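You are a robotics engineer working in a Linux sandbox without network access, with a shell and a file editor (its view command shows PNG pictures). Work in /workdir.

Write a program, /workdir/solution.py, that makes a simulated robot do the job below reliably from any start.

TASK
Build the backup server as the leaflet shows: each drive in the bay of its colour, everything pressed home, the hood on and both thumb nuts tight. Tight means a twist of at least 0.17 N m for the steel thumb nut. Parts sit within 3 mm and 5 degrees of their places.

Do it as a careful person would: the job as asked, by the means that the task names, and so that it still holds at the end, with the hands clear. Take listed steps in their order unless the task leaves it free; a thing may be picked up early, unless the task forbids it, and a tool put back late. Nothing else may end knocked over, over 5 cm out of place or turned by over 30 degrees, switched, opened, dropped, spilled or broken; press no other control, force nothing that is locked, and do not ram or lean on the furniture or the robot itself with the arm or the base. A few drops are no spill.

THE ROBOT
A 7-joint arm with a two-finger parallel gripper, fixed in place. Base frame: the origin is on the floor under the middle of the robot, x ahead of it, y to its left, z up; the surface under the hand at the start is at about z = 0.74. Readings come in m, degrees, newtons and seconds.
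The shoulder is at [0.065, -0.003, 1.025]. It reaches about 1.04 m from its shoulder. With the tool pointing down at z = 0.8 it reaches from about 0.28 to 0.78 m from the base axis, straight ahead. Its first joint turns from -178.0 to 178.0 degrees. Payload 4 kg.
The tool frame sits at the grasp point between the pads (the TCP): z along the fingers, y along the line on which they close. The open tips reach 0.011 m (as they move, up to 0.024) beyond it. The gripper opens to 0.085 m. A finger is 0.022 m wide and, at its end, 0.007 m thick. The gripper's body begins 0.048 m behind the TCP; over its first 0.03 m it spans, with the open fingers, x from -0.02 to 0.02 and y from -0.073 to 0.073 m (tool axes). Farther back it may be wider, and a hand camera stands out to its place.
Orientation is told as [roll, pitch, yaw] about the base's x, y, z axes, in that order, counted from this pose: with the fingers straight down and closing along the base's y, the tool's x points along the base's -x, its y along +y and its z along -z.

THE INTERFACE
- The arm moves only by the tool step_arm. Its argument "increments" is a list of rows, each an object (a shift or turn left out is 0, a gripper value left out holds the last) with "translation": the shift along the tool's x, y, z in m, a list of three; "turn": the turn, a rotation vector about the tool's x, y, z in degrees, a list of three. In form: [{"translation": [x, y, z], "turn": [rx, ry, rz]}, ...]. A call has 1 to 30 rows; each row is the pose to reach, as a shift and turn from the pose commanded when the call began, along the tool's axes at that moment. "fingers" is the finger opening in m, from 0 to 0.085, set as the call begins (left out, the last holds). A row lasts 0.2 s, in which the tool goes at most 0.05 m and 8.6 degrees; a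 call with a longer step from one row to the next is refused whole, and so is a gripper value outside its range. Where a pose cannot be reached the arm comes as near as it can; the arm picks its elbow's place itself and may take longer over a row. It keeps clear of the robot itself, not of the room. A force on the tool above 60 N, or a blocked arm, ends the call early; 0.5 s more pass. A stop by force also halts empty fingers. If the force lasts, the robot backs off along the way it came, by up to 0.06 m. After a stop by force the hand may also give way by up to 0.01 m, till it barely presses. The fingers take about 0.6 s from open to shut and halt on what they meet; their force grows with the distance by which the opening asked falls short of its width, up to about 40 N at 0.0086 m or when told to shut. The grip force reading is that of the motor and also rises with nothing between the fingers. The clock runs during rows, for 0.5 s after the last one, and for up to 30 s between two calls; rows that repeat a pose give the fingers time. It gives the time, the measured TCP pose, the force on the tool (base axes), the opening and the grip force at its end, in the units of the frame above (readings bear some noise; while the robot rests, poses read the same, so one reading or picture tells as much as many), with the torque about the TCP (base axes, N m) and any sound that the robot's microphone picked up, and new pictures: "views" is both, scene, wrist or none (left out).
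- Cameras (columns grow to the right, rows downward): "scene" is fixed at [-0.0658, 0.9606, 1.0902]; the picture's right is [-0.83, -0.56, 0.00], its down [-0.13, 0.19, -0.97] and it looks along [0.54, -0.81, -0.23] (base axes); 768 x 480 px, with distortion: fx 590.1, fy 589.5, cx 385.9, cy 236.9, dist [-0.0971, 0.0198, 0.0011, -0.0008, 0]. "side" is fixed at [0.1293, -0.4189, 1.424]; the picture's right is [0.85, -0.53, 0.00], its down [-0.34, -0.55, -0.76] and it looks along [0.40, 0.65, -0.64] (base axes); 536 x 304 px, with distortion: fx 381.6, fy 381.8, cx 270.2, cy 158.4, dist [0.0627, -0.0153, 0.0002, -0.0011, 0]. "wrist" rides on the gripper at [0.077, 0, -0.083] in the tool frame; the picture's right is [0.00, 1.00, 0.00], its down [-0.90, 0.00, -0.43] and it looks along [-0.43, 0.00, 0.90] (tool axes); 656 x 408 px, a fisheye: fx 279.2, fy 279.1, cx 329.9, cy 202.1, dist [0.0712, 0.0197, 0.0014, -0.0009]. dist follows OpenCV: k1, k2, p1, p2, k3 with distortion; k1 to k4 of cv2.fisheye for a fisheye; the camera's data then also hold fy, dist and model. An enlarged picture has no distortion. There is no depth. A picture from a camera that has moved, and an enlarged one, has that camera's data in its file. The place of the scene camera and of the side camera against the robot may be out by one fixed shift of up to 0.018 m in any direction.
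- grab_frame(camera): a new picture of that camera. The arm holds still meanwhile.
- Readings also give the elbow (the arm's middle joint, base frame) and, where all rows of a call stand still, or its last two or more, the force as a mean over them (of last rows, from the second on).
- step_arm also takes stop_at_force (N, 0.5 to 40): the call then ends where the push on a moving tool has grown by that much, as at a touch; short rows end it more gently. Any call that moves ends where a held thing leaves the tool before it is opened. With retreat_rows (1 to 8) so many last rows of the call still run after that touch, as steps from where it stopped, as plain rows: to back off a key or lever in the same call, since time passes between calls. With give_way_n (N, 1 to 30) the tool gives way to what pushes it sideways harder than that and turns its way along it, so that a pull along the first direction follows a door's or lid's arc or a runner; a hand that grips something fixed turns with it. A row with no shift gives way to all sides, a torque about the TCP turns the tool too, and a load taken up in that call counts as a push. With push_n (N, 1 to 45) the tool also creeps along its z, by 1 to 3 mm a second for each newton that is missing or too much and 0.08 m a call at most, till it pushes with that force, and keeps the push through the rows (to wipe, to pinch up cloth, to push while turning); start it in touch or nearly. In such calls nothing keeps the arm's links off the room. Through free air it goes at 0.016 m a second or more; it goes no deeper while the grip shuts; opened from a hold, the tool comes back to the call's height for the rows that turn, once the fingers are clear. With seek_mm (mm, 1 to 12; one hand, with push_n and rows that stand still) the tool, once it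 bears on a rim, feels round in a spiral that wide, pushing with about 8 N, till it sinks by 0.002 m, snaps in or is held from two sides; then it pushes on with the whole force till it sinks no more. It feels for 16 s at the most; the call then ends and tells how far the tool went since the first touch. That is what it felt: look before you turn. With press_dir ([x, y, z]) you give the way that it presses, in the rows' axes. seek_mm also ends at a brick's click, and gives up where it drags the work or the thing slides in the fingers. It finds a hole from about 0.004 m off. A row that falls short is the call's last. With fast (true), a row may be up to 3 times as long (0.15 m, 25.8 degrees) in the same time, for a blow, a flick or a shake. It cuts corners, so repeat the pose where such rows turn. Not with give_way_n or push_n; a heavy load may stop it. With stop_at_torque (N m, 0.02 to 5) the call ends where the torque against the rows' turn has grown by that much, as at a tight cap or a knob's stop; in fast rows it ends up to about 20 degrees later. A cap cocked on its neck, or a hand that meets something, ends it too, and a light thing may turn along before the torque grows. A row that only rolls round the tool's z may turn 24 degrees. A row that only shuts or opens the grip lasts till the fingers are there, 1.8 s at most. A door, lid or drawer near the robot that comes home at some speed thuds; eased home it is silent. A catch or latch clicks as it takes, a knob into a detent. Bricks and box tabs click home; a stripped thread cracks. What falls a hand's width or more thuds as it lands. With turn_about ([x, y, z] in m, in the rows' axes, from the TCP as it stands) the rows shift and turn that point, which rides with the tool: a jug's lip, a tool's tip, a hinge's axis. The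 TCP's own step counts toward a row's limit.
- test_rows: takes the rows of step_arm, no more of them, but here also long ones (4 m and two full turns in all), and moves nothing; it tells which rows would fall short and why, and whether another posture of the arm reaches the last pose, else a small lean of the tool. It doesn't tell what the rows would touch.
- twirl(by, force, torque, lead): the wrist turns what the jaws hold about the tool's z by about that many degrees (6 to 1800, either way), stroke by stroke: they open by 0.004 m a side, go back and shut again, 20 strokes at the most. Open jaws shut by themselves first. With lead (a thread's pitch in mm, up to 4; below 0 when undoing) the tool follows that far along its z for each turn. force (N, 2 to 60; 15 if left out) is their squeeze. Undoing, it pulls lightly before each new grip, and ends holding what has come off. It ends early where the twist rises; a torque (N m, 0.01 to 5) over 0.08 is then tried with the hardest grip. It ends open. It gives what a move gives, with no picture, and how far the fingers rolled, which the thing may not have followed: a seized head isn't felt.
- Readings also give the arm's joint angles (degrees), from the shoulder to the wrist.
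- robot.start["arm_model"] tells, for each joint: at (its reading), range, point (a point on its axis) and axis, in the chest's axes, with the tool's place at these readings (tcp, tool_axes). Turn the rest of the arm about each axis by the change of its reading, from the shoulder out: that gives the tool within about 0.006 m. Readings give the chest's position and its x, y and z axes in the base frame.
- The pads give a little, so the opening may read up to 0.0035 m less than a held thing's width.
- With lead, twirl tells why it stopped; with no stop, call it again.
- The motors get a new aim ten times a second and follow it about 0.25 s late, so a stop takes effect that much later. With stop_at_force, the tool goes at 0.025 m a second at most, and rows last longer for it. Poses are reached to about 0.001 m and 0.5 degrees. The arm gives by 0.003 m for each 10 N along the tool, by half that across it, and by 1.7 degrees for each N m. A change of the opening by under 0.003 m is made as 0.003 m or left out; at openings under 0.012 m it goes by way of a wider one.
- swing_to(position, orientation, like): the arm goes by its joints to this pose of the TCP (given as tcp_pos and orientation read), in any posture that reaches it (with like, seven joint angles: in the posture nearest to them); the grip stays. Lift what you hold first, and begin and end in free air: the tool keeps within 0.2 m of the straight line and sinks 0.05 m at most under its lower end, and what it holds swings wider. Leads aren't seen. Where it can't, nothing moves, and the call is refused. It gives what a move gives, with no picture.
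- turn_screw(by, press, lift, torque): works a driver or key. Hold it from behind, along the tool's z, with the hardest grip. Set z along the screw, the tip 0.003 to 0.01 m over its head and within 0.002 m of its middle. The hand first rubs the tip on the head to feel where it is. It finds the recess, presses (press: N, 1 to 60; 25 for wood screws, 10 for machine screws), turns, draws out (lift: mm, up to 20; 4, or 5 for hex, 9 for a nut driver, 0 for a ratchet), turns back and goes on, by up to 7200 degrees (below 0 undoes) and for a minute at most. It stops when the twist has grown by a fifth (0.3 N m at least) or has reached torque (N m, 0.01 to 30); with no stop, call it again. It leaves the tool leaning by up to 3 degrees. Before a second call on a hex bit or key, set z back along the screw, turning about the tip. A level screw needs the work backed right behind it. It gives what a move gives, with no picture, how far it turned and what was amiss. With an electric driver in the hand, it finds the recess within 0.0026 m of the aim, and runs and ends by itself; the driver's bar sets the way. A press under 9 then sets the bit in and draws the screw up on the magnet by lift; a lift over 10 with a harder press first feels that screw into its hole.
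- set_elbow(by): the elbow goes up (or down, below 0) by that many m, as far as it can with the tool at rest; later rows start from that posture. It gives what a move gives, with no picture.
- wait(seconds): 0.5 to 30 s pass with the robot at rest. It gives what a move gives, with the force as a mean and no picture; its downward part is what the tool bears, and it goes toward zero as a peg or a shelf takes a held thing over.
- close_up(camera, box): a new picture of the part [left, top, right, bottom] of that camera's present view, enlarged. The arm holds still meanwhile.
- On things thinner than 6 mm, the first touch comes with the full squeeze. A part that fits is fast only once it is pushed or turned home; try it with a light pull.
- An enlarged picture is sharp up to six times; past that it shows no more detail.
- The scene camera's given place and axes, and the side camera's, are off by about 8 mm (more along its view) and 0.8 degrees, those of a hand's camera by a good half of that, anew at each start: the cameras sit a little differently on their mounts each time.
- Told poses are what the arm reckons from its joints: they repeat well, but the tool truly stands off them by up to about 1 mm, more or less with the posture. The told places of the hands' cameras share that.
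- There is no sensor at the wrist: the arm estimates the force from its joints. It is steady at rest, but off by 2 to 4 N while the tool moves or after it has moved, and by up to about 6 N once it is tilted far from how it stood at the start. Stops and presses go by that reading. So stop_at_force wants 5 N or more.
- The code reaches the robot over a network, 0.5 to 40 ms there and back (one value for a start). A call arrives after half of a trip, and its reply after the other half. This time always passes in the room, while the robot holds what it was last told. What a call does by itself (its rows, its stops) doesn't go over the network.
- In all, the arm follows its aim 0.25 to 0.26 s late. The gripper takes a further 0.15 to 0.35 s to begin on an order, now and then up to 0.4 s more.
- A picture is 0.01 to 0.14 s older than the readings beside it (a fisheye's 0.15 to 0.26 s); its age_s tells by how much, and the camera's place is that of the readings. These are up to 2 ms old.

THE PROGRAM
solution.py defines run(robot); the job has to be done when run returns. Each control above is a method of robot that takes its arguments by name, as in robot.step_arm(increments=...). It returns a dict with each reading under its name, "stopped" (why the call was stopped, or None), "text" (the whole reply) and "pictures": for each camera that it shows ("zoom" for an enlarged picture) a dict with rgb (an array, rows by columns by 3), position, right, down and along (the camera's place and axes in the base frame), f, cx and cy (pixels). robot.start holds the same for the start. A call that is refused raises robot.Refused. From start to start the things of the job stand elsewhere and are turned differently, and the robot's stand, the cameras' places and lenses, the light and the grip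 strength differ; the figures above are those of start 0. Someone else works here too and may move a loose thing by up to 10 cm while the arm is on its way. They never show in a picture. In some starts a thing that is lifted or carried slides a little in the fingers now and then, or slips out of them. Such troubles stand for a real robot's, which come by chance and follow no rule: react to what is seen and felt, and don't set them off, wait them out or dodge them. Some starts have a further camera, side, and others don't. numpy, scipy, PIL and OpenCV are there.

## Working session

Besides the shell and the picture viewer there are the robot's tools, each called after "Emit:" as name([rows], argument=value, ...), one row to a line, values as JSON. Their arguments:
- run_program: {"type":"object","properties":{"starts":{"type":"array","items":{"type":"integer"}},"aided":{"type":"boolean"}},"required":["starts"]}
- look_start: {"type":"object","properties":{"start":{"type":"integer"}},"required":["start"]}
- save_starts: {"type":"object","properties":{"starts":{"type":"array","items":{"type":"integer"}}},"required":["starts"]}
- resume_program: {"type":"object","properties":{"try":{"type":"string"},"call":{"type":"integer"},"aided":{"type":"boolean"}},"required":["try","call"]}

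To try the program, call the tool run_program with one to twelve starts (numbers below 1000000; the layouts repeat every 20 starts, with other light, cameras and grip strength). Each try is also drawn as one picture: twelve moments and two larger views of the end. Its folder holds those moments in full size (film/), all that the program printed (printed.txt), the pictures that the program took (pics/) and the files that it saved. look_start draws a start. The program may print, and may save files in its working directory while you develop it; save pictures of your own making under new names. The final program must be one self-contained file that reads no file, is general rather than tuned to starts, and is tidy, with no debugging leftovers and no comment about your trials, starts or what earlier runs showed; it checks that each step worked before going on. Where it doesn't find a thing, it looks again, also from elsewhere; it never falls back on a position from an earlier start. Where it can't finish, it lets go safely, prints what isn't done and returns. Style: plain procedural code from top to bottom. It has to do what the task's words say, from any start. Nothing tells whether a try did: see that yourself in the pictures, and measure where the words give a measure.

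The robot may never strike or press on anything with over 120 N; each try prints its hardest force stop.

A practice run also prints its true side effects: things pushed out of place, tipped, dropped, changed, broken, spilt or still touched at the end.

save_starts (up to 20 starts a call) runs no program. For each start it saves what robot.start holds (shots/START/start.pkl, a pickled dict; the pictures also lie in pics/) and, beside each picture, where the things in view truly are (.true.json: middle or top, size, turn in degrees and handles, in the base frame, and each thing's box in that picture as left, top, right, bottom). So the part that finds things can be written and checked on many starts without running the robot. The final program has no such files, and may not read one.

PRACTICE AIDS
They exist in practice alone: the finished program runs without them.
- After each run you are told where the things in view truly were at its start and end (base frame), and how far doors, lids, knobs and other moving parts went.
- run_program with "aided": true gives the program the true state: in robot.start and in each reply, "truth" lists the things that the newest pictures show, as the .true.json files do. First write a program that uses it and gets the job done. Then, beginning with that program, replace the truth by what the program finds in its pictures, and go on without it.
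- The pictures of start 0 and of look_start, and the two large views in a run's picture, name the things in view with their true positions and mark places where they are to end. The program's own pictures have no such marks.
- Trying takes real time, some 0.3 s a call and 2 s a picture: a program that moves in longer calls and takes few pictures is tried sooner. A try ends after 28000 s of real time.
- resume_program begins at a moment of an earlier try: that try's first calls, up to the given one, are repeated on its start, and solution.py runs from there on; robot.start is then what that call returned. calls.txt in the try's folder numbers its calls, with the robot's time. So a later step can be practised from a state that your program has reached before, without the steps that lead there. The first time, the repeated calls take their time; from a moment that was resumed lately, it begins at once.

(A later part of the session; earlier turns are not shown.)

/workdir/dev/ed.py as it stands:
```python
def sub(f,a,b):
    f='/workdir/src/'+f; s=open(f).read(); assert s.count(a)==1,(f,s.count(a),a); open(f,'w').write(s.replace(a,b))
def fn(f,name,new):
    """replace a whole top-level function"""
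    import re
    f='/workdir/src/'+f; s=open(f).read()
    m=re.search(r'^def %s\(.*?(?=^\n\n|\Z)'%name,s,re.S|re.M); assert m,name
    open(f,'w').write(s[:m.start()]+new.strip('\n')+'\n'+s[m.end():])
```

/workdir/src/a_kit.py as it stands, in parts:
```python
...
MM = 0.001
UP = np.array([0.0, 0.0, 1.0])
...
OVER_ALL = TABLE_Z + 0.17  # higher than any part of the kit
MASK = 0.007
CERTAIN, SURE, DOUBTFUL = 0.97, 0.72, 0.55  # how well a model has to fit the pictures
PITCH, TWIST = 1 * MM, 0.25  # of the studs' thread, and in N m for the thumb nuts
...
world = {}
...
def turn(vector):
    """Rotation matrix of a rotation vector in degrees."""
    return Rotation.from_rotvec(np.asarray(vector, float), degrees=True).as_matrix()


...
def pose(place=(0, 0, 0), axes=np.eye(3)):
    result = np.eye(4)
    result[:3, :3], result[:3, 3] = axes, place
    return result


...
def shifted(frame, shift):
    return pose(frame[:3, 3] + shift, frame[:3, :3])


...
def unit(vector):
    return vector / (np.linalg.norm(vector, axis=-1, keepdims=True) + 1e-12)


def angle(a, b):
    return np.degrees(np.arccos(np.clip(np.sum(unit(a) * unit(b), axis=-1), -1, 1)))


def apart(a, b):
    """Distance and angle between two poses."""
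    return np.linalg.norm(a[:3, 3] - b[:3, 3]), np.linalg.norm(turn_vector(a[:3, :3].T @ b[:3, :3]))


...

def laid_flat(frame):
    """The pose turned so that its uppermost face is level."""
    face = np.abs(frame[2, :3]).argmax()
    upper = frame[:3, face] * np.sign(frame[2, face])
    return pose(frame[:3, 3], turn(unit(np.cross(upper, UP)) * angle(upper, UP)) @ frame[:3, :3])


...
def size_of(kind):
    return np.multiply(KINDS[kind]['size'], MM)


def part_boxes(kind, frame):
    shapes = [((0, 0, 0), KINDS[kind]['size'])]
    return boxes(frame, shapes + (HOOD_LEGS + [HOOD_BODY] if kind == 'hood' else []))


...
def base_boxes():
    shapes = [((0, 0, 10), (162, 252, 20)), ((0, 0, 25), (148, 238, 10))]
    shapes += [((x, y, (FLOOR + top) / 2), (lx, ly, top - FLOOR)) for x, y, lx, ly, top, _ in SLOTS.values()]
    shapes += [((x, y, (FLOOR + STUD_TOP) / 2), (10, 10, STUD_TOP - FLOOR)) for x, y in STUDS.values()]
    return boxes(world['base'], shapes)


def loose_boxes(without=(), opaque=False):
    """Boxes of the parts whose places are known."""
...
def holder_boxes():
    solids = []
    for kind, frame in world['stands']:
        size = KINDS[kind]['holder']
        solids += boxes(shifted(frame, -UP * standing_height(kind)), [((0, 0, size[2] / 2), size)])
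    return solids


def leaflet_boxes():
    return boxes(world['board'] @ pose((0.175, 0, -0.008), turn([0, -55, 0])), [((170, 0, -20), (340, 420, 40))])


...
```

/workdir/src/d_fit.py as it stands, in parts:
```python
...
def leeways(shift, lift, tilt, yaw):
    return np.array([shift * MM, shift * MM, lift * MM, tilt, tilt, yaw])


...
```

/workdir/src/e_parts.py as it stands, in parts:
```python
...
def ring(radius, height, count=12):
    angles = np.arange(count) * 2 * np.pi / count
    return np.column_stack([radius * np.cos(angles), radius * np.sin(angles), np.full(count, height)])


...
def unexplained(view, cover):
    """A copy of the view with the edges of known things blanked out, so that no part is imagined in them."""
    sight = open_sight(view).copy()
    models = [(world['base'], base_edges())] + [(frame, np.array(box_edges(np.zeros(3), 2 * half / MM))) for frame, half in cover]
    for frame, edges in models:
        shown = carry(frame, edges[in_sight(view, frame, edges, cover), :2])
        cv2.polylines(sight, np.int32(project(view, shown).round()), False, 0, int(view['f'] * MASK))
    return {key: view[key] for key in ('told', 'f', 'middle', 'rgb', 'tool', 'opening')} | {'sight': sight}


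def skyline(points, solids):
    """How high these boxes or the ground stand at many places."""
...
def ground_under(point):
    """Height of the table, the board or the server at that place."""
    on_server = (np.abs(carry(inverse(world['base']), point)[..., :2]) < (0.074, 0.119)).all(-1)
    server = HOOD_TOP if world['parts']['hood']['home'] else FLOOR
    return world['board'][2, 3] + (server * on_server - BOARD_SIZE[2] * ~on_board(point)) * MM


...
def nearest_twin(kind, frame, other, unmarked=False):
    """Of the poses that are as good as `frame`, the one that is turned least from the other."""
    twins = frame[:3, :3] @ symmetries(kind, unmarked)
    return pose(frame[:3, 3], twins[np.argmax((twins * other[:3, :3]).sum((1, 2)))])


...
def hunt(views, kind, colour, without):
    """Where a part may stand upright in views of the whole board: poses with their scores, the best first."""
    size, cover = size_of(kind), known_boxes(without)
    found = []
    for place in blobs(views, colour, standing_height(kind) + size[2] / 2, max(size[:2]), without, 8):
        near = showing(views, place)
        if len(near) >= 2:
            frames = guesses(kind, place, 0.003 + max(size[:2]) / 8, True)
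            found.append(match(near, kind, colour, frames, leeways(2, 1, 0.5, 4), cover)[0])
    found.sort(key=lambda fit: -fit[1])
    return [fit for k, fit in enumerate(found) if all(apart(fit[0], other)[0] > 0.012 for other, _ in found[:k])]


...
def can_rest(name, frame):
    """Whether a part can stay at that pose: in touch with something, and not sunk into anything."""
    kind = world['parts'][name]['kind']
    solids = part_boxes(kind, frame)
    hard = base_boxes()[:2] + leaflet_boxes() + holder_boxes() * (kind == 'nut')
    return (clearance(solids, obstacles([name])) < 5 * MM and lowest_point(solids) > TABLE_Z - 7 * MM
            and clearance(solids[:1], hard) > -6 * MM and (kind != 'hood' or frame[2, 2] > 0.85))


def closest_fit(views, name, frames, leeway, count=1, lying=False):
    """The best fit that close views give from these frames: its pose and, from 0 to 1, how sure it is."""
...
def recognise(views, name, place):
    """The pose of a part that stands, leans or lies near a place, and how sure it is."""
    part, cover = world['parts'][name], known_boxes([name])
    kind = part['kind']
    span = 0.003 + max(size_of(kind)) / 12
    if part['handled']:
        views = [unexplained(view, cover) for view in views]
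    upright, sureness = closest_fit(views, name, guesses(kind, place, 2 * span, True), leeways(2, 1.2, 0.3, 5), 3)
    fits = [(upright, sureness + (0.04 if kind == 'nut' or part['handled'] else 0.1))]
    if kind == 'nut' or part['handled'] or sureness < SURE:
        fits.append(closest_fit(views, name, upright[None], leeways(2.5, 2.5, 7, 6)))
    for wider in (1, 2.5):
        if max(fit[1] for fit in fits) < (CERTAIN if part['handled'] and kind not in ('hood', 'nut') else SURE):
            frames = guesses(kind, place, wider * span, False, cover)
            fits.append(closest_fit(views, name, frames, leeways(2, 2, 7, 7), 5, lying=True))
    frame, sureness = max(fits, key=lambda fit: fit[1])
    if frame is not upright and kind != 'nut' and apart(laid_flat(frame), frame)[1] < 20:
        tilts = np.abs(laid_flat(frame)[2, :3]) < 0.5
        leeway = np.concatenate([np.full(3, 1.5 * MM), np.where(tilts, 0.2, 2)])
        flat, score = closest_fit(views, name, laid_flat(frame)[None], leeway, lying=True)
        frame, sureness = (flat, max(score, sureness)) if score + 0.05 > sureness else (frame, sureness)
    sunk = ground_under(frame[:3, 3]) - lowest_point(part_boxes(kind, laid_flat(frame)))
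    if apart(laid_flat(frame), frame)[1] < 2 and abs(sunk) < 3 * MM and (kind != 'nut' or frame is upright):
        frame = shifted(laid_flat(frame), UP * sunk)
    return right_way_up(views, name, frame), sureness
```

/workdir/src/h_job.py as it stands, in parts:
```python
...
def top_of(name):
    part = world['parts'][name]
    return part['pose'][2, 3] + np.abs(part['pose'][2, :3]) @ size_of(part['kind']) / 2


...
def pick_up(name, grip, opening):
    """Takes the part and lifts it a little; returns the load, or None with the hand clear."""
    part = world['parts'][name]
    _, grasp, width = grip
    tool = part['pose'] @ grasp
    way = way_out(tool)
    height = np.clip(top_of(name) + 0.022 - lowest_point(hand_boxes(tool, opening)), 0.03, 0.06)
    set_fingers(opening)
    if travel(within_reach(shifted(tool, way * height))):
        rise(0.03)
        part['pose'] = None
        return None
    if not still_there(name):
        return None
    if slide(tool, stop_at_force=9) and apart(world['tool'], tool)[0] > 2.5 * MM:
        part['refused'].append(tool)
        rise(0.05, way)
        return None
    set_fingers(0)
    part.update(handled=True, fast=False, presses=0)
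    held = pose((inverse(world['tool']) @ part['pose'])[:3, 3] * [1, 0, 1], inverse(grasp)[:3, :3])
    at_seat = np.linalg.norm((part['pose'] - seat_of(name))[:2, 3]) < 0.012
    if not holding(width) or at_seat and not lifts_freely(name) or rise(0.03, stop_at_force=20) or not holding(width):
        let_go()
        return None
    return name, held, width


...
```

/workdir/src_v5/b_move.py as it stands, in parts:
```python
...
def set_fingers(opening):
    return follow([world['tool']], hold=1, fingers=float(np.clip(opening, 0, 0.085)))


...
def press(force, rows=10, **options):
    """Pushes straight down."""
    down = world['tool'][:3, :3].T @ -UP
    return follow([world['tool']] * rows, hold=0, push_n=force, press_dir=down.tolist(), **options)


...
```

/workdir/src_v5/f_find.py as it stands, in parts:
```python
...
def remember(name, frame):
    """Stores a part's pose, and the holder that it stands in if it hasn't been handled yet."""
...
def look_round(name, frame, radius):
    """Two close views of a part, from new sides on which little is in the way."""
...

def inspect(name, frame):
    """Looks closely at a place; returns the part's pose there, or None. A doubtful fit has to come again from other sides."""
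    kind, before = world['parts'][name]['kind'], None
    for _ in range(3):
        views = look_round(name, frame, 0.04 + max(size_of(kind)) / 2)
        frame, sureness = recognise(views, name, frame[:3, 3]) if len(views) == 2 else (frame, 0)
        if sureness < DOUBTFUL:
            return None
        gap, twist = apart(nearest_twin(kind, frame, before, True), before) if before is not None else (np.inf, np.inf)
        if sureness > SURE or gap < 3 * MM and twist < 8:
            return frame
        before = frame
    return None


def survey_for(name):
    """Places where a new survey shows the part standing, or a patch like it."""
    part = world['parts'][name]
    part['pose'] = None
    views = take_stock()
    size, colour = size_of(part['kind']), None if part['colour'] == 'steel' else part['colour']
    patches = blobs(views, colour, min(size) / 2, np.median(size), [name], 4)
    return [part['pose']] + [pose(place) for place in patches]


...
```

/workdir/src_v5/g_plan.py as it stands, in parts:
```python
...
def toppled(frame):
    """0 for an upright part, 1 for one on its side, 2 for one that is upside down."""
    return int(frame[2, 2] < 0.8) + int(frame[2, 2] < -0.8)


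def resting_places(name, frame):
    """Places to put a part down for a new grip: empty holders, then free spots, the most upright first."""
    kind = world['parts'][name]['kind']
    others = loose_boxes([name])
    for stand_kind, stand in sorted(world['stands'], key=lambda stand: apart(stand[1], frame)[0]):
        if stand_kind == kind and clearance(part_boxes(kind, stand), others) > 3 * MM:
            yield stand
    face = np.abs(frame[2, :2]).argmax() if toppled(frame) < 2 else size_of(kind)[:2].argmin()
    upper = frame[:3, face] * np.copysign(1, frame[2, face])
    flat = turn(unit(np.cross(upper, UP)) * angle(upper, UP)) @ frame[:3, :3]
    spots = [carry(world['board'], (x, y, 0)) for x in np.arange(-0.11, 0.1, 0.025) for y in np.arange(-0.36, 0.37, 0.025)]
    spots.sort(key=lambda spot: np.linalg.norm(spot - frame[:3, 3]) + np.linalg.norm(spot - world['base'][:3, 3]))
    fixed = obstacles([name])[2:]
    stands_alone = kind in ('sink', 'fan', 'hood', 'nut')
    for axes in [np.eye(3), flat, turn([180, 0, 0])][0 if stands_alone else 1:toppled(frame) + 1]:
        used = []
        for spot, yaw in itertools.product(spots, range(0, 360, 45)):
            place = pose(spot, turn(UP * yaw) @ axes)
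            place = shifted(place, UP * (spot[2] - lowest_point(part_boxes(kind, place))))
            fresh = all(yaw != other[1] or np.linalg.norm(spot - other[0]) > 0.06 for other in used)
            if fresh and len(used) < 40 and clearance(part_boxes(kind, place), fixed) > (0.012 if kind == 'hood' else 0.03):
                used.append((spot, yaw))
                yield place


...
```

```bash
cat /tmp/bash_jobs.1000/e7d5e651e86a/stdout
```

```text
196

real	10m25.674s
user	19m50.393s
sys	0m39.174s
                        GOOD  good  NEAR  near  miss  none wrong WRONG
memory   old       2.3s    55     0     8     0     0    25    14    12
memory   a         5.3s    58     0     7     1     0    25    13    10
stick    old       1.4s    29     0     0     0     0     2     0     2
stick    a         3.7s    31     0     0     0     0     2     0     0
sink     old       1.8s    62     0     4     3     2     4    12     9
sink     a         4.6s    69     4     0     2     1     6    12     2
fan      old       1.5s    24     0     1     0     0     0     0     0
fan      a         3.7s    24     0     1     0     0     0     0     0
filter   old       1.4s    25     0     0     0     0     1     1     2
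filter   a         3.7s    26     0     0     0     0     1     2     0
drive    old       2.5s    51     0     7     1     5     8     7     3
drive    a         7.5s    68     0     0     1     0     7     3     3
022_start47:720:orange drive d54 z94 t88 WRONG 0.82 e20 t88 | WRONG 0.79 e21 t85
022_start48:72:far memory d12 z40 t90 GOOD 0.83 e1 t0 | NEAR 0.73 e3 t0
022_start48:126:far memory d182 z40 t90 none 0.54 e192 t54 | wrong 0.59 e199 t90
022_start48:188:near memory d8 z57 t0 NEAR 0.78 e4 t8 | WRONG 0.75 e27 t82
022_start48:229:near memory d2 z49 t12 WRONG 1.03 e11 t12 | WRONG 0.97 e11 t12
022_start48:244:near memory d1 z49 t12 WRONG 1.01 e11 t12 | WRONG 0.95 e11 t12
022_start48:274:near memory d1 z49 t10 WRONG 1.03 e11 t10 | WRONG 0.98 e11 t10
022_start48:289:near memory d1 z49 t11 WRONG 1.03 e13 t11 | WRONG 1.00 e13 t11
022_start53:103:near memory d38 z27 t74 wrong 0.64 e59 t68 | wrong 0.71 e55 t16
022_start53:120:near memory d54 z27 t74 wrong 0.68 e51 t74 | wrong 0.66 e54 t51
022_start53:124:near memory d48 z27 t74 wrong 0.55 e53 t71 | wrong 0.60 e53 t12
022_start53:151:near memory d19 z27 t74 GOOD 0.88 e1 t0 | near 0.65 e5 t6
022_start53:156:near memory d54 z27 t74 WRONG 0.79 e111 t12 | wrong 0.63 e71 t55
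022_start53:160:near memory d48 z27 t74 WRONG 0.74 e51 t74 | wrong 0.61 e71 t52
025_start81:228:blue drive d32 z58 t50 NEAR 0.80 e4 t3 | near 0.63 e4 t10
032_start15:553:green drive d76 z140 t0 none 0.46 e77 t72 | wrong 0.55 e83 t5
032_start15:591:green drive d72 z140 t0 none 0.10 e60 t1 | WRONG 0.97 e23 t90
032_start19:58:far memory d70 z15 t180 WRONG 0.88 e129 t179 | WRONG 0.84 e130 t175
032_start19:70:far memory d124 z15 t180 wrong 0.67 e148 t166 | wrong 0.69 e146 t90
032_start19:74:far memory d146 z15 t180 wrong 0.58 e126 t179 | wrong 0.59 e132 t179
032_start19:79:far memory d123 z15 t180 wrong 0.61 e147 t106 | wrong 0.65 e143 t94
032_start19:101:far memory d1 z15 t180 WRONG 1.03 e1 t180 | WRONG 0.97 e1 t180
032_start19:428:blue drive d3 z83 t65 WRONG 0.72 e10 t65 | WRONG 0.84 e2 t50
032_start21:58:far memory d43 z40 t90 NEAR 0.80 e6 t17 | NEAR 0.88 e3 t3
032_start21:72:far memory d5 z40 t90 GOOD 0.78 e2 t0 | NEAR 0.85 e2 t16
032_start21:268:near memory d6 z14 t24 NEAR 0.80 e2 t11 | NEAR 0.89 e3 t6
032_start21:288:near memory d3 z14 t24 WRONG 0.83 e3 t24 | NEAR 0.97 e0 t6
032_start21:390:near memory d0 z6 t72 WRONG 0.81 e14 t72 | NEAR 0.92 e1 t9
032_start21:1201:red drive d119 z20 t90 none 0.10 e83 t90 | wrong 0.61 e58 t71
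032_start4:644:red drive d76 z108 t6 wrong 0.62 e30 t6 | wrong 0.59 e33 t40
032_start6:66:far memory d55 z29 t0 wrong 0.70 e60 t5 | WRONG 0.81 e61 t33
032_start6:70:far memory d57 z29 t0 wrong 0.68 e50 t0 | wrong 0.62 e68 t90
032_start6:74:far memory d48 z29 t0 wrong 0.66 e67 t19 | wrong 0.65 e61 t99
032_start6:104:far memory d55 z29 t0 wrong 0.70 e68 t23 | WRONG 0.83 e117 t93
032_start6:108:far memory d66 z29 t0 wrong 0.59 e63 t52 | wrong 0.62 e78 t29
032_start6:112:far memory d59 z29 t0 wrong 0.67 e62 t17 | WRONG 0.81 e65 t15
032_start6:154:far memory d55 z29 t0 wrong 0.70 e66 t23 | wrong 0.72 e61 t34
038_start21:110:far memory d1 z2 t90 NEAR 0.91 e3 t2 | NEAR 0.92 e3 t2
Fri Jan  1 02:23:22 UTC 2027
```

```bash
cd /workdir; (time python dev/q1.py a src hood,nut) 2>&1 | tail -4;  (time python dev/q1.py old src_v5 hood,nut) 2>&1 | tail -4; python dev/q2.py old a -v hood,nut
```

```text
real	3m44.014s
user	7m15.653s
sys	0m5.127s

real	3m15.589s
user	6m20.655s
sys	0m3.338s
                        GOOD  good  NEAR  near  miss  none wrong WRONG
memory   old       2.3s    55     0     8     0     0    25    14    12
memory   a         5.3s    58     0     7     1     0    25    13    10
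stick    old       1.4s    29     0     0     0     0     2     0     2
stick    a         3.7s    31     0     0     0     0     2     0     0
sink     old       1.8s    62     0     4     3     2     4    12     9
sink     a         4.6s    69     4     0     2     1     6    12     2
fan      old       1.5s    24     0     1     0     0     0     0     0
fan      a         3.7s    24     0     1     0     0     0     0     0
filter   old       1.4s    25     0     0     0     0     1     1     2
filter   a         3.7s    26     0     0     0     0     1     2     0
drive    old       2.5s    51     0     7     1     5     8     7     3
drive    a         7.5s    68     0     0     1     0     7     3     3
hood     old       2.2s    15     0     5     0     0     5     0     2
hood     a         2.6s    16     0     4     0     0     5     1     1
nut      old       3.7s    51     2     0     0     2    25     7     0
nut      a         4.2s    51     3     0     0     1    23     8     1
022_start52:911:far nut d89 z5 t141 wrong 0.60 e179 t54 | wrong 0.57 e179 t43
022_start52:919:far nut d112 z5 t141 wrong 0.59 e179 t49 | wrong 0.56 e183 t48
022_start53:1469:far nut d1 z164 t1 miss 0.42 e118 t97 | wrong 0.57 e98 t89
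022_start53:1473:far nut d27 z164 t1 wrong 0.57 e132 t109 | wrong 0.69 e136 t80
024_start69:378:hood d22 z81 t2 NEAR 1.01 e5 t2 | NEAR 0.95 e5 t2
024_start69:406:hood d6 z81 t3 WRONG 0.93 e7 t3 | WRONG 0.92 e11 t1
024_start69:413:hood d5 z81 t3 NEAR 0.96 e7 t3 | NEAR 0.95 e4 t4
024_start69:469:hood d19 z81 t3 NEAR 1.00 e6 t3 | NEAR 0.94 e6 t3
024_start69:687:hood d730 z-671 t0 WRONG 0.91 e1047 t1 | wrong 0.62 e1008 t6
028_start105:446:far nut d674 z-691 t90 wrong 0.61 e969 t16 | wrong 0.60 e974 t16
028_start105:450:far nut d667 z-691 t90 wrong 0.64 e969 t5 | wrong 0.64 e969 t6
028_start105:454:far nut d656 z-691 t90 wrong 0.57 e973 t5 | wrong 0.57 e963 t17
030_start100:812:far nut d422 z148 t180 none 0.54 e471 t103 | wrong 0.56 e469 t102
031_start100:521:far nut d2 z11 t90 miss 0.51 e3 t15 | miss 0.50 e3 t15
032_start0:617:hood d51 z84 t3 NEAR 0.96 e3 t2 | NEAR 0.94 e3 t2
032_start2:621:far nut d975 z-737 t90 none 0.04 e1201 t90 | WRONG 0.97 e1309 t18
```

```bash
cd /workdir; cat dev/q3.py; python dev/q3.py a 032_start15:591 032_start2:621 032_start6:66 032_start6:104
```

```text
# draw stored results: q3.py tag run:call ...
import sys
exec(open('/workdir/dev/r1.py').read().split("if __name__")[0])
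R=pickle.load(open('v/q_%s.pkl'%sys.argv[1],'rb')); C={(c['run'],c['call']):c for c in pickle.load(open('v/recs.pkl','rb'))}
load('runs/032_start6',False); ims=[]
for a in sys.argv[2:]:
    k=('runs/'+a.split(':')[0],int(a.split(':')[1])); c=C[k]; views=[pic(dict(v)) for v in c['views']]; restore(views[1])
    for v in views:
        im=draw(v,R[k][0],model_of(c['kind'])[0],known_boxes([c['name']]))
        if c['truth']: cv2.circle(im,tuple(project(v,np.array(c['truth']['centre'])).astype(int).tolist()),6,(0,0,255),2)
        cv2.putText(im,a,(5,25),0,0.9,(255,255,255),2); ims.append(im)
sheet(ims,size=380)
```

View /workdir/v/s.png

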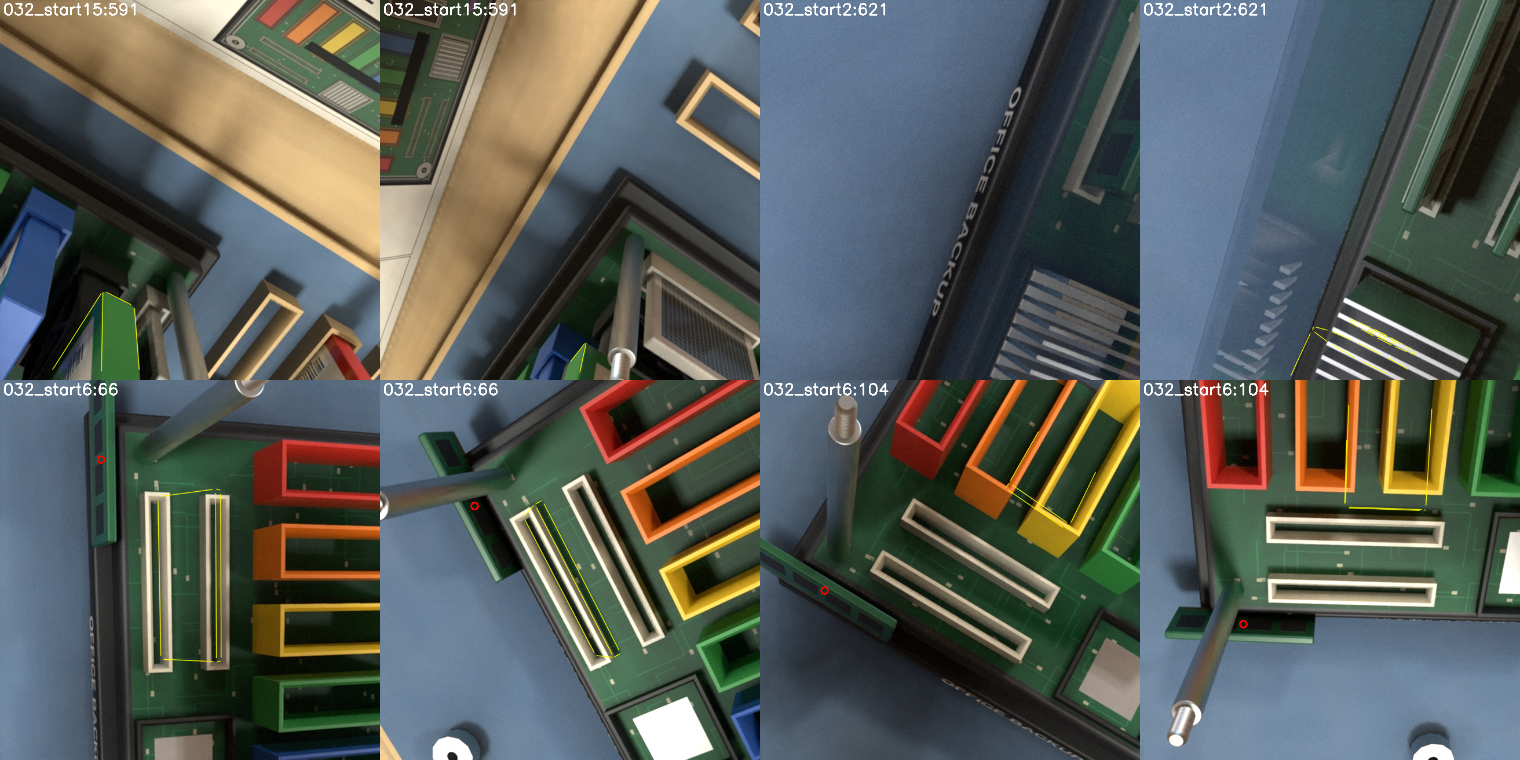

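```bash
cd /workdir; cat > /tmp/e1.py <<'EOF'
exec(open('/workdir/dev/ed.py').read())
sub('a_kit.py', "MASK = 0.007\n", "")
sub('e_parts.py', "False, 0, int(view['f'] * MASK))", "False, 0, thickness=int(0.007 * view['f']))")
sub('e_parts.py', """    hard = base_boxes()[:2] + leaflet_boxes() + holder_boxes() * (kind == 'nut')
""", """    unseated = [other for other, part in world['parts'].items() if not part['home']]
    hard = base_boxes()[:2] + loose_boxes(unseated) + leaflet_boxes() + holder_boxes() * (kind == 'nut')
""")
fn('f_find.py', 'inspect', '''def inspect(name, frame):
    """Looks closely at a place; returns the part's pose there, or None.

    A fit that is doubtful or far from the pictures' middle has to come again from other sides."""
    kind, before = world['parts'][name]['kind'], None
    for _ in range(3):
        place = frame[:3, 3]
        views = look_round(name, frame, 0.04 + max(size_of(kind)) / 2)
        frame, sureness = recognise(views, name, place) if len(views) == 2 else (frame, 0)
        if sureness < DOUBTFUL:
            return None
        gap, twist = apart(nearest_twin(kind, frame, before, True), before) if before is not None else (np.inf, np.inf)
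        if sureness > SURE and np.linalg.norm(frame[:3, 3] - place) < 0.04 or gap < 3 * MM and twist < 8:
            return frame
        before = frame
    return None
''')
fn('f_find.py', 'locate', '''def leads(name):
    """Places to look for a part: where it was last seen and round there, on the server, and wherever new surveys point to.

    If the hand has missed the part more than once, a survey comes first."""
    part = world['parts'][name]
    last = [] if part['pose'] is None else [part['pose']]
    nearby = [shifted(frame, step) for frame in last for step in ring(0.06, 0, 6)]
    server = [world['base'] @ pose((x, y, 0.05)) for x in (-0.045, 0.045) for y in (-0.085, 0, 0.085)]
    yield from last * (part['misses'] < 2)
    for others in (nearby, server, []):
        yield from survey_for(name) + last + others


def locate(name):
    """Finds a part in close views; False if it shows nowhere."""
    for lead in leads(name):
        frame = inspect(name, lead)
        if frame is not None:
            remember(name, frame)
            return True
    world['parts'][name]['pose'] = None
    return False
''')
sub('f_find.py', "    return [part['pose']] + [pose(place) for place in patches]\n", "    return ([] if part['pose'] is None else [part['pose']]) + [pose(place) for place in patches]\n")
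sub('h_job.py', """    set_fingers(0)
    part.update(handled=True""", """    if top_of(name) - ground_under(part['pose'][:3, 3]) < 8 * MM:
        set_fingers(width + 5 * MM)
        press(4, rows=8)
    set_fingers(0)
    part.update(handled=True""")
sub('g_plan.py', """    face = np.abs(frame[2, :2]).argmax() if toppled(frame) < 2 else size_of(kind)[:2].argmin()
    upper = frame[:3, face] * np.copysign(1, frame[2, face])
    flat = turn(unit(np.cross(upper, UP)) * angle(upper, UP)) @ frame[:3, :3]
""", """    flat = laid_flat(frame, np.abs(frame[2, :2]).argmax() if toppled(frame) < 2 else size_of(kind)[:2].argmin())[:3, :3]
""")
fn('a_kit.py', 'laid_flat', '''def laid_flat(frame, axis=None):
    """The pose turned so that one of its axes, by default the steepest, is vertical."""
    axis = np.abs(frame[2, :3]).argmax() if axis is None else axis
    upper = frame[:3, axis] * np.copysign(1, frame[2, axis])
    return pose(frame[:3, 3], turn(unit(np.cross(upper, UP)) * angle(upper, UP)) @ frame[:3, :3])
''')
EOF
python /tmp/e1.py; cat dev/ed.py; cat src/y_shim.py; cat dev/r1.py
```

```text
def sub(f,a,b):
    f='/workdir/src/'+f; s=open(f).read(); assert s.count(a)==1,(f,s.count(a),a); open(f,'w').write(s.replace(a,b))
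def fn(f,name,new):
    """replace a whole top-level function"""
    import re
    f='/workdir/src/'+f; s=open(f).read()
    m=re.search(r'^def %s\(.*?(?=^\n\n|\Z)'%name,s,re.S|re.M); assert m,name
    open(f,'w').write(s[:m.start()]+new.strip('\n')+'\n'+s[m.end():])


# ---- development shim
import builtins, pickle, time, traceback, sys
_log = open('log.txt', 'a')
_t0 = time.time()
DEV = dict(calls=0, truth={}, views=[], last=None)
np.set_printoptions(suppress=True, linewidth=250, precision=1)
def log(*a):
    builtins.print('[%d %.0fs]' % (DEV['calls'], time.time() - _t0), *a, file=_log, flush=True)
def print(*a):
    log('PRINT', *a); builtins.print(*a)
_KNOWN = ('clock','tcp_pos','orientation','contact_force','torque','grip_width','gripper_force','joint angles','elbow','chest','joints allow','mean force','stopped','stops so')
def _f(T):
    if T is None: return 'None'
    t, y = tilt_and_yaw(T[:3, :3] if T[2, 2] > -.3 else T[:3, :3] @ TOOL_DOWN); return '%s y%.1f t%s' % (T[:3, 3] * 1000, y, t[:2])
class Spy:
    def __init__(self, robot):
        self._r = robot; self.Refused = robot.Refused; self.start = robot.start
        DEV['truth0'] = robot.start.get('truth')
    def __getattr__(self, name):
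        f = getattr(self._r, name)
        def call(**kw):
            r = f(**kw); DEV['calls'] += 1
            if r.get('truth') is not None and (r.get('pictures') or name == 'close_up'): DEV['last'] = r['truth']
            if 'tcp_pos' in r and name != 'close_up':
                o = ' '.join('%s=%s' % (k[:7], round(float(v), 4) if k != 'increments' else len(v)) for k, v in kw.items() if k not in ('like', 'position', 'orientation', 'press_dir', 'views'))
                log('  ', name[:5], o, 't%.0f' % r['clock'], np.array(r['tcp_pos']) * 1000, r['orientation'], 'F', r['contact_force'], 'w%.1f' % (r['grip_width'] * 1000), 'J', np.round(r['joint angles']).astype(int).tolist(),
                    (r['stopped'] or '')[:70], [l[:160] for l in r['text'].split('\n') if l and not l.startswith(_KNOWN)] or '')
            return r
        return call
_snapshot = snapshot
def _state():
    return pickle.loads(pickle.dumps({k: x for k, x in world.items() if k not in ('robot', 'reading', 'lens')}))
def snapshot(*a, **k):
    v = _snapshot(*a, **k)
    v['call'] = DEV['calls']; v['truth'] = DEV['last']
    fr = sys._getframe(1); tag = []
    while fr and len(tag) < 4:
        tag.append(fr.f_code.co_name); fr = fr.f_back
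    DEV['views'].append(dict({k: x for k, x in v.items() if k != 'rgb'}, tag=tag, args=a, state=_state()))
    log('   PIC', len(DEV['views']) - 1, tag[:3])
    return v
_NAMES = {'fan': 'cooling fan', 'filter': 'dust filter', 'hood': 'clear server hood', 'memory': 'memory module', 'sink': 'heat sink', 'stick': 'boot stick', 'nut': 'steel thumb nut'}
def _true(name, T):
    if T is None or not DEV['last']: return ''
    k = 'base' if name == 'base' else world['parts'][name]['kind']
    ts = [t for t in DEV['last'] if t['name'] == _NAMES.get(k, 'server base' if k == 'base' else name.replace(' ', ' disk '))]
    if not ts: return 'TRUE unseen'
    p = carry(T, (0, 0, {'hood': -.0705, 'base': .075}.get(k, 0)))
    t = min(ts, key=lambda t: np.linalg.norm(p - t['centre']))
    return 'ERR %s dyaw %.1f tilt %.0f/%s' % ((p - t['centre']) * 1000, (tilt_and_yaw(T[:3, :3])[1] - t['yaw']) % 180 - 90, angle(T[:3, 2], UP), t['tilt'])
def _wrap(fn, show):
    g = globals()[fn]
    def w(*a, **k):
        t = time.process_time(); r = g(*a, **k)
        log(fn.upper(), show(a, r), '(%.0fs)' % (time.process_time() - t) if time.process_time() - t > 3 else ''); return r
    globals()[fn] = w
_wrap('recognise', lambda a, r: '%s %.2f %s %s' % (a[1], r[1], _f(r[0]), _true(a[1], r[0])))
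_wrap('closest_fit', lambda a, r: ' . %s n%d %.2f %s' % (a[1], len(a[2]), r[1], _true(a[1], r[0])))
_wrap('follow_base', lambda a, r: '%s %s' % (_f(r), _true('base', r)))
_wrap('take_stock', lambda a, r: ' '.join('%s:%s' % (n[:6], None if p['pose'] is None else (p['pose'][:2, 3] * 1000).astype(int)) for n, p in world['parts'].items() if not p['home']) + ' stands %d' % len(world['stands']))
_wrap('find_base', lambda a, r: '%s %s %s' % (r, _f(world['base']), world['mount_error'] * [1e3, 1e3, 1e3, 1, 1, 1]))
_wrap('still_there', lambda a, r: '%s %s %s' % (a[0], r, _true(a[0], world['parts'][a[0]]['pose'])))
_wrap('pick_up', lambda a, r: '%s %s' % (a[0], 'FAILED' if r is None else 'ok'))
_wrap('press_on_top', lambda a, r: '%s %s' % (a[0], world['parts'][a[0]]['fast']))
_wrap('check_seat', lambda a, r: '%s %s %s' % (a[0], r, '' if not r else 'h %.1f %s' % (height_in_seat(a[0]) * 1e3, _true(a[0], world['parts'][a[0]]['pose']))))
_wrap('tighten', lambda a, r: '%s %s' % (a[0], world['parts'][a[0]]['fast']))
_wrap('bring_over_seat', lambda a, r: '%s %s %s' % (a[0][0], r or 'FAILED', _true(a[0][0], world['tool'] @ a[0][1])))
_wrap('set_down', lambda a, r: '%s %s' % (a[0][0], r or 'FAILED'))
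_wrap('insert', lambda a, r: '%s %s fast %s %s' % (a[0][0], r or 'FAILED', world['parts'][a[0][0]]['fast'], (world['tool'] @ a[0][1] - seat_of(a[0][0]))[:3, 3] * 1000))
_plan_move = plan_move
def plan_move(name, frame, detours=3, least=0.0005):
    t = time.process_time(); r = _plan_move(name, frame, detours, least)
    if detours == 3: log('PLAN', name, r and ('cost %.1f' % r[0][0], _f(frame @ r[0][1]), 'w %.0f open %.0f' % (r[0][2] * 1e3, r[1] * 1e3), 'twist %.0f' % np.linalg.norm(turn_vector(r[2])), _f(r[3])), '%.0fs' % (time.process_time() - t))
    return r
_install = install
def install(name):
    log('=== INSTALL', name); DEV.setdefault('marks', {})[name] = (DEV['calls'], _state())
    r = _install(name); log('=== DONE' if r else '=== FAILED', name)
    _save(); return r
def _save(): pickle.dump(dict(views=DEV['views'], truth0=DEV['truth0'], marks=DEV.get('marks')), open('views.pkl', 'wb'))
_run = run
def run(robot):
    try:
        _run(Spy(robot))
    except Exception:
        log(traceback.format_exc()); raise
    finally:
        _save()
    log('END')
exec(open('/workdir/dev/off.py').read())
def case(run,call):
    V=load(run,False); i=[k for k,v in enumerate(V) if v['call']==call][0]
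    views=[pic(V[i-1]),pic(V[i])]; restore(views[1]); return views,V[i]['args'][0]
def sheet(items,f='v/s.png',size=400):
    ims=[cv2.resize(im,(size,size)) for im in items]; n=4
    ims+=[np.zeros_like(ims[0])]*(-len(ims)%n)
    cv2.imwrite(f,np.vstack([np.hstack(ims[k:k+n]) for k in range(0,len(ims),n)]))
def terr(views,name,fr):
    k=world['parts'][name]['kind']; ts=[t for t in views[1]['truth'] if kind_of(t)==k and (k!='drive' or name.split()[0] in t['name'])]
    if not ts: return 'unseen'
    t=min(ts,key=lambda t:np.linalg.norm(fr[:3,3]-t['centre']))
    return 'err %s tilt %.0f/%s yaw %s'%(np.round((fr[:3,3]-t['centre'])*1000,1),angle(fr[:3,2],UP),t['tilt'],t['yaw'])
if __name__=='__main__':
    ims=[]; out={}
    for a in sys.argv[1:]:
        run,call,name=a.split(':'); views,place=case('runs/'+run,int(call))
        fr,s=recognise(views,name,place); print(a,'%.2f'%s,fmt(inverse(world['base'])@fr),terr(views,name,fr),flush=True)
        out[a]=fr
        ims+=[draw(v,fr,model_of(world['parts'][name]['kind'])[0],known_boxes([name])) for v in views]
    sheet(ims); old=pickle.load(open('v/fits.pkl','rb')) if os.path.exists('v/fits.pkl') else {}; old.update(out); pickle.dump(old,open('v/fits.pkl','wb'))
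```

```bash
cd /workdir; python dev/q2.py old a -v sink | tail -22; python dev/q3.py a 032_start3:230 032_start4:226 032_start4:296 032_start21:503
```

```text
drive    a         7.5s    68     0     0     1     0     7     3     3
hood     old       2.2s    15     0     5     0     0     5     0     2
hood     a         2.6s    16     0     4     0     0     5     1     1
nut      old       3.7s    51     2     0     0     2    25     7     0
nut      a         4.2s    51     3     0     0     1    23     8     1
032_start21:503:heat sink d2 z54 t0 wrong 0.59 e30 t82 | wrong 0.66 e3 t167
032_start21:507:heat sink d29 z54 t0 near 0.65 e5 t1 | wrong 0.62 e37 t100
032_start21:511:heat sink d3 z54 t0 wrong 0.59 e13 t0 | near 0.62 e3 t13
032_start21:555:heat sink d2 z54 t0 near 0.63 e6 t0 | wrong 0.67 e4 t172
032_start21:559:heat sink d6 z54 t0 wrong 0.67 e8 t0 | near 0.71 e3 t16
032_start21:563:heat sink d6 z54 t0 wrong 0.65 e14 t1 | wrong 0.57 e15 t1
032_start21:611:heat sink d2 z54 t0 wrong 0.64 e8 t0 | miss 0.54 e12 t175
032_start3:230:heat sink d5 z20 t90 WRONG 0.73 e7 t90 | WRONG 0.74 e5 t74
032_start3:266:heat sink d3 z20 t90 WRONG 0.76 e8 t90 | wrong 0.66 e7 t90
032_start4:194:heat sink d114 z20 t90 wrong 0.64 e102 t9 | wrong 0.67 e131 t17
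032_start4:198:heat sink d93 z20 t90 wrong 0.65 e95 t9 | wrong 0.55 e88 t6
032_start4:226:heat sink d4 z20 t90 wrong 0.60 e2 t80 | wrong 0.59 e7 t90
032_start4:256:heat sink d4 z50 t90 WRONG 0.79 e8 t90 | wrong 0.72 e8 t90
032_start4:270:heat sink d7 z50 t90 WRONG 0.80 e6 t90 | wrong 0.66 e13 t65
032_start4:296:heat sink d5 z50 t90 WRONG 0.73 e5 t89 | wrong 0.65 e6 t90
032_start4:322:heat sink d5 z50 t90 WRONG 0.80 e5 t89 | WRONG 0.77 e1 t77
032_start4:348:heat sink d5 z50 t90 WRONG 0.76 e5 t89 | wrong 0.71 e6 t74
```

View /workdir/v/s.png

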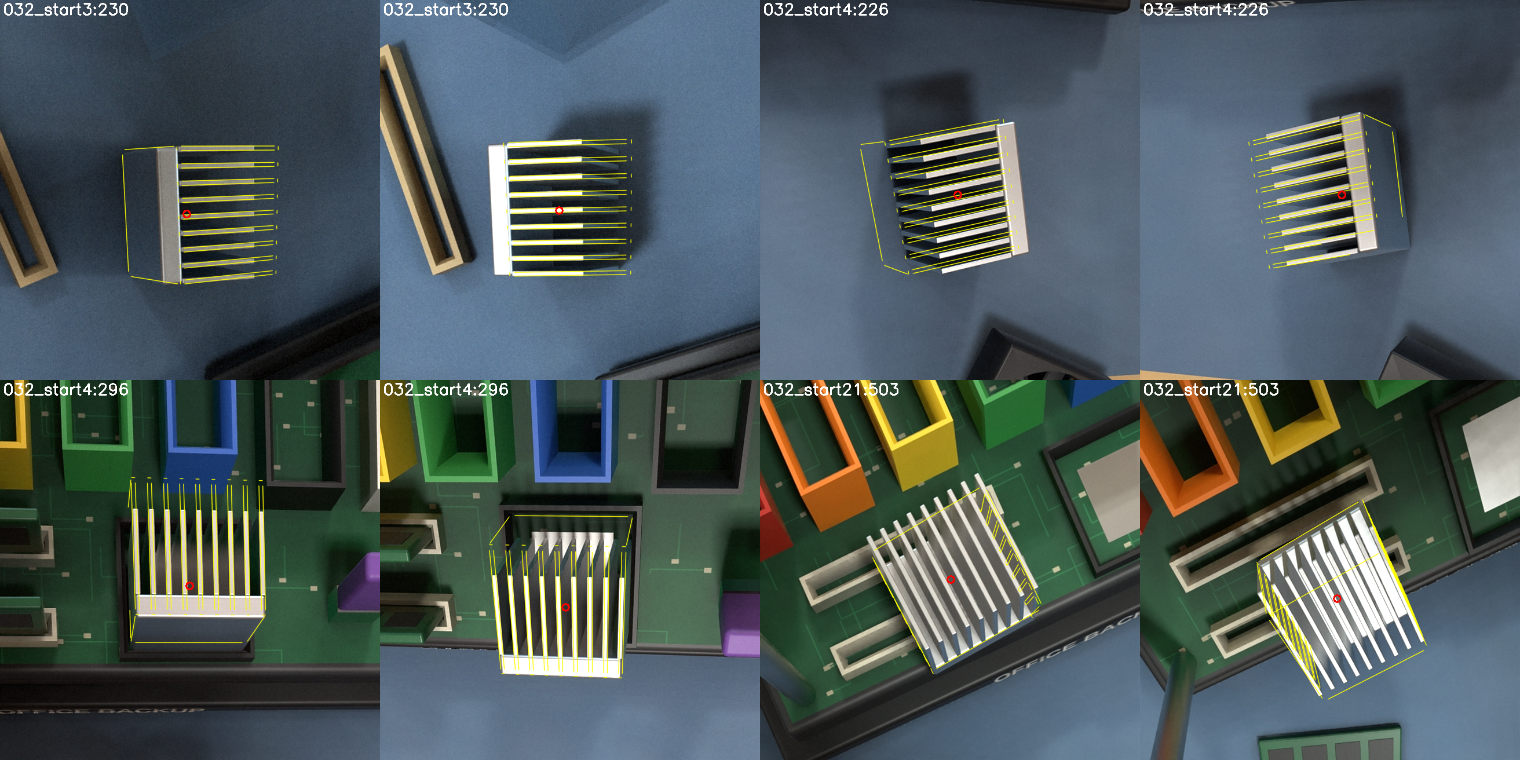

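```bash
cd /workdir; cp -r src src_v6; cat > /tmp/e2.py <<'EOF'
exec(open('/workdir/dev/ed.py').read())
fn('e_parts.py', 'guesses', '''def any_way(kind, count=60000):
    """Axes of a part that lies on any face or leans."""
    chance = np.random.default_rng(3)
    faces = turn([(0, 0, 0), (90, 0, 0), (-90, 0, 0), (0, 90, 0), (0, -90, 0), (180, 0, 0)])
    leans = chance.normal(size=(count, 3)) * np.outer(chance.random(count) < 0.6, [1, 1, 0]) * (45 if kind == 'nut' else 25)
    return turn(leans) @ turn(np.outer(chance.uniform(0, 360, count), UP)) @ faces[chance.integers(0, 6, count)]


def guesses(kind, place, span, axes=turn(np.outer(np.linspace(0, 360, 6000), UP)), support=()):
    """Poses with these axes, strewn round a place; they rest on the ground or, some of them, on the support."""
    chance, count = np.random.default_rng(1), len(axes)
    frames = np.tile(np.eye(4), (count, 1, 1))
    frames[:, :3, :3] = axes
    frames[:, :3, 3] = place + chance.normal(size=(count, 3)) * span
    rests = np.max([np.abs(axes[:, 2]) @ half - axes[:, 2] @ box[:3, 3] for box, half in part_boxes(kind, np.eye(4))], axis=0)
    if kind == 'nut':
        rests = np.max(-axes[:, 2] @ np.concatenate([ring(12, 7.5), ring(12, -3.5), ring(6.7, -7.5)]).T, axis=1) * MM
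    propped = (np.abs(axes[:, 2]).max(1) < 0.9999) * chance.exponential(0.0015 if kind == 'nut' else 0.01, count)
    frames[:, 2, 3] = ground_under(frames[:, :3, 3]) + rests + propped + chance.normal(size=count) * MM
    if support and kind != 'hood':
        body = np.array(list(itertools.product(*(np.linspace(-side, side, int(side / 0.008) + 2) for side in size_of(kind) / 2))))
        for some in np.array_split(frames[:count // 2], 6):
            points = body @ some[:, :3, :3].transpose(0, 2, 1) + some[:, None, :3, 3]
            sunk = (skyline(points, support) - points[..., 2]).max(1)
            some[:, 2, 3] += sunk * (sunk > 0)
    return frames
''')
sub('e_parts.py', "guesses(kind, place, 0.003 + max(size[:2]) / 8, True)", "guesses(kind, place, 0.003 + max(size[:2]) / 8)")
sub('e_parts.py', "guesses(kind, place, 2 * span, True)", "guesses(kind, place, 2 * span)")
sub('e_parts.py', "guesses(kind, place, wider * span, False, cover)", "guesses(kind, place, wider * span, any_way(kind), cover)")
sub('e_parts.py', """    frame, sureness = max(fits, key=lambda fit: fit[1])
    if frame is not upright and kind""", """    if kind == 'sink' and max(fit[1] for fit in fits) < CERTAIN:
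        frame = max(fits, key=lambda fit: fit[1])[0]
        square = np.tile(laid_flat(frame)[:3, :3] @ Rotation.create_group('O').as_matrix(), (1500, 1, 1))
        fits.append(closest_fit(views, name, guesses(kind, frame[:3, 3], span, square, cover), leeways(1, 1, 1.5, 1.5), 6, lying=True))
    frame, sureness = max(fits, key=lambda fit: fit[1])
    if frame is not upright and kind""")
EOF
python /tmp/e2.py; time python dev/r1.py "032_start3:230:heat sink" "032_start4:226:heat sink" "032_start4:296:heat sink" "032_start21:503:heat sink" "032_start21:555:heat sink" "032_start4:256:heat sink"
```

```text
032_start3:230:heat sink 0.77 [-71.  183.6  20. ] yaw -18.6 tilt [28.7 85.3] err [-0.2 -0.2  0.8] tilt 90/90 yaw -108.0
032_start4:226:heat sink 0.68 [-140.9  -60.7   20. ] yaw -78.4 tilt [-88.2 -18.1] err [-0.5  1.3  0.1] tilt 90/90 yaw -169.0
032_start4:296:heat sink 0.78 [-48.6 -30.5  50. ] yaw -179.9 tilt [-0.1 90. ] err [ 0.6 -0.8  0.1] tilt 90/90 yaw 90.0
032_start21:503:heat sink 0.66 [-59.7  40.2  53.7] yaw 76.9 tilt [ 13.1 169.3] err [-3.9 -0.6 -0.3] tilt 170/0 yaw -86.0
032_start21:555:heat sink 0.68 [-59.4  40.   52.5] yaw 3.8 tilt [-2.4 -6.6] err [-3.7 -0.8 -1.5] tilt 7/0 yaw -86.0
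032_start4:256:heat sink 0.71 [-42.1 -30.3  46. ] yaw -178.8 tilt [0. 0.] err [ 7.  -0.4 -3.9] tilt 0/90 yaw 91.0
real	1m15.397s
user	1m19.239s
sys	0m3.267s
```

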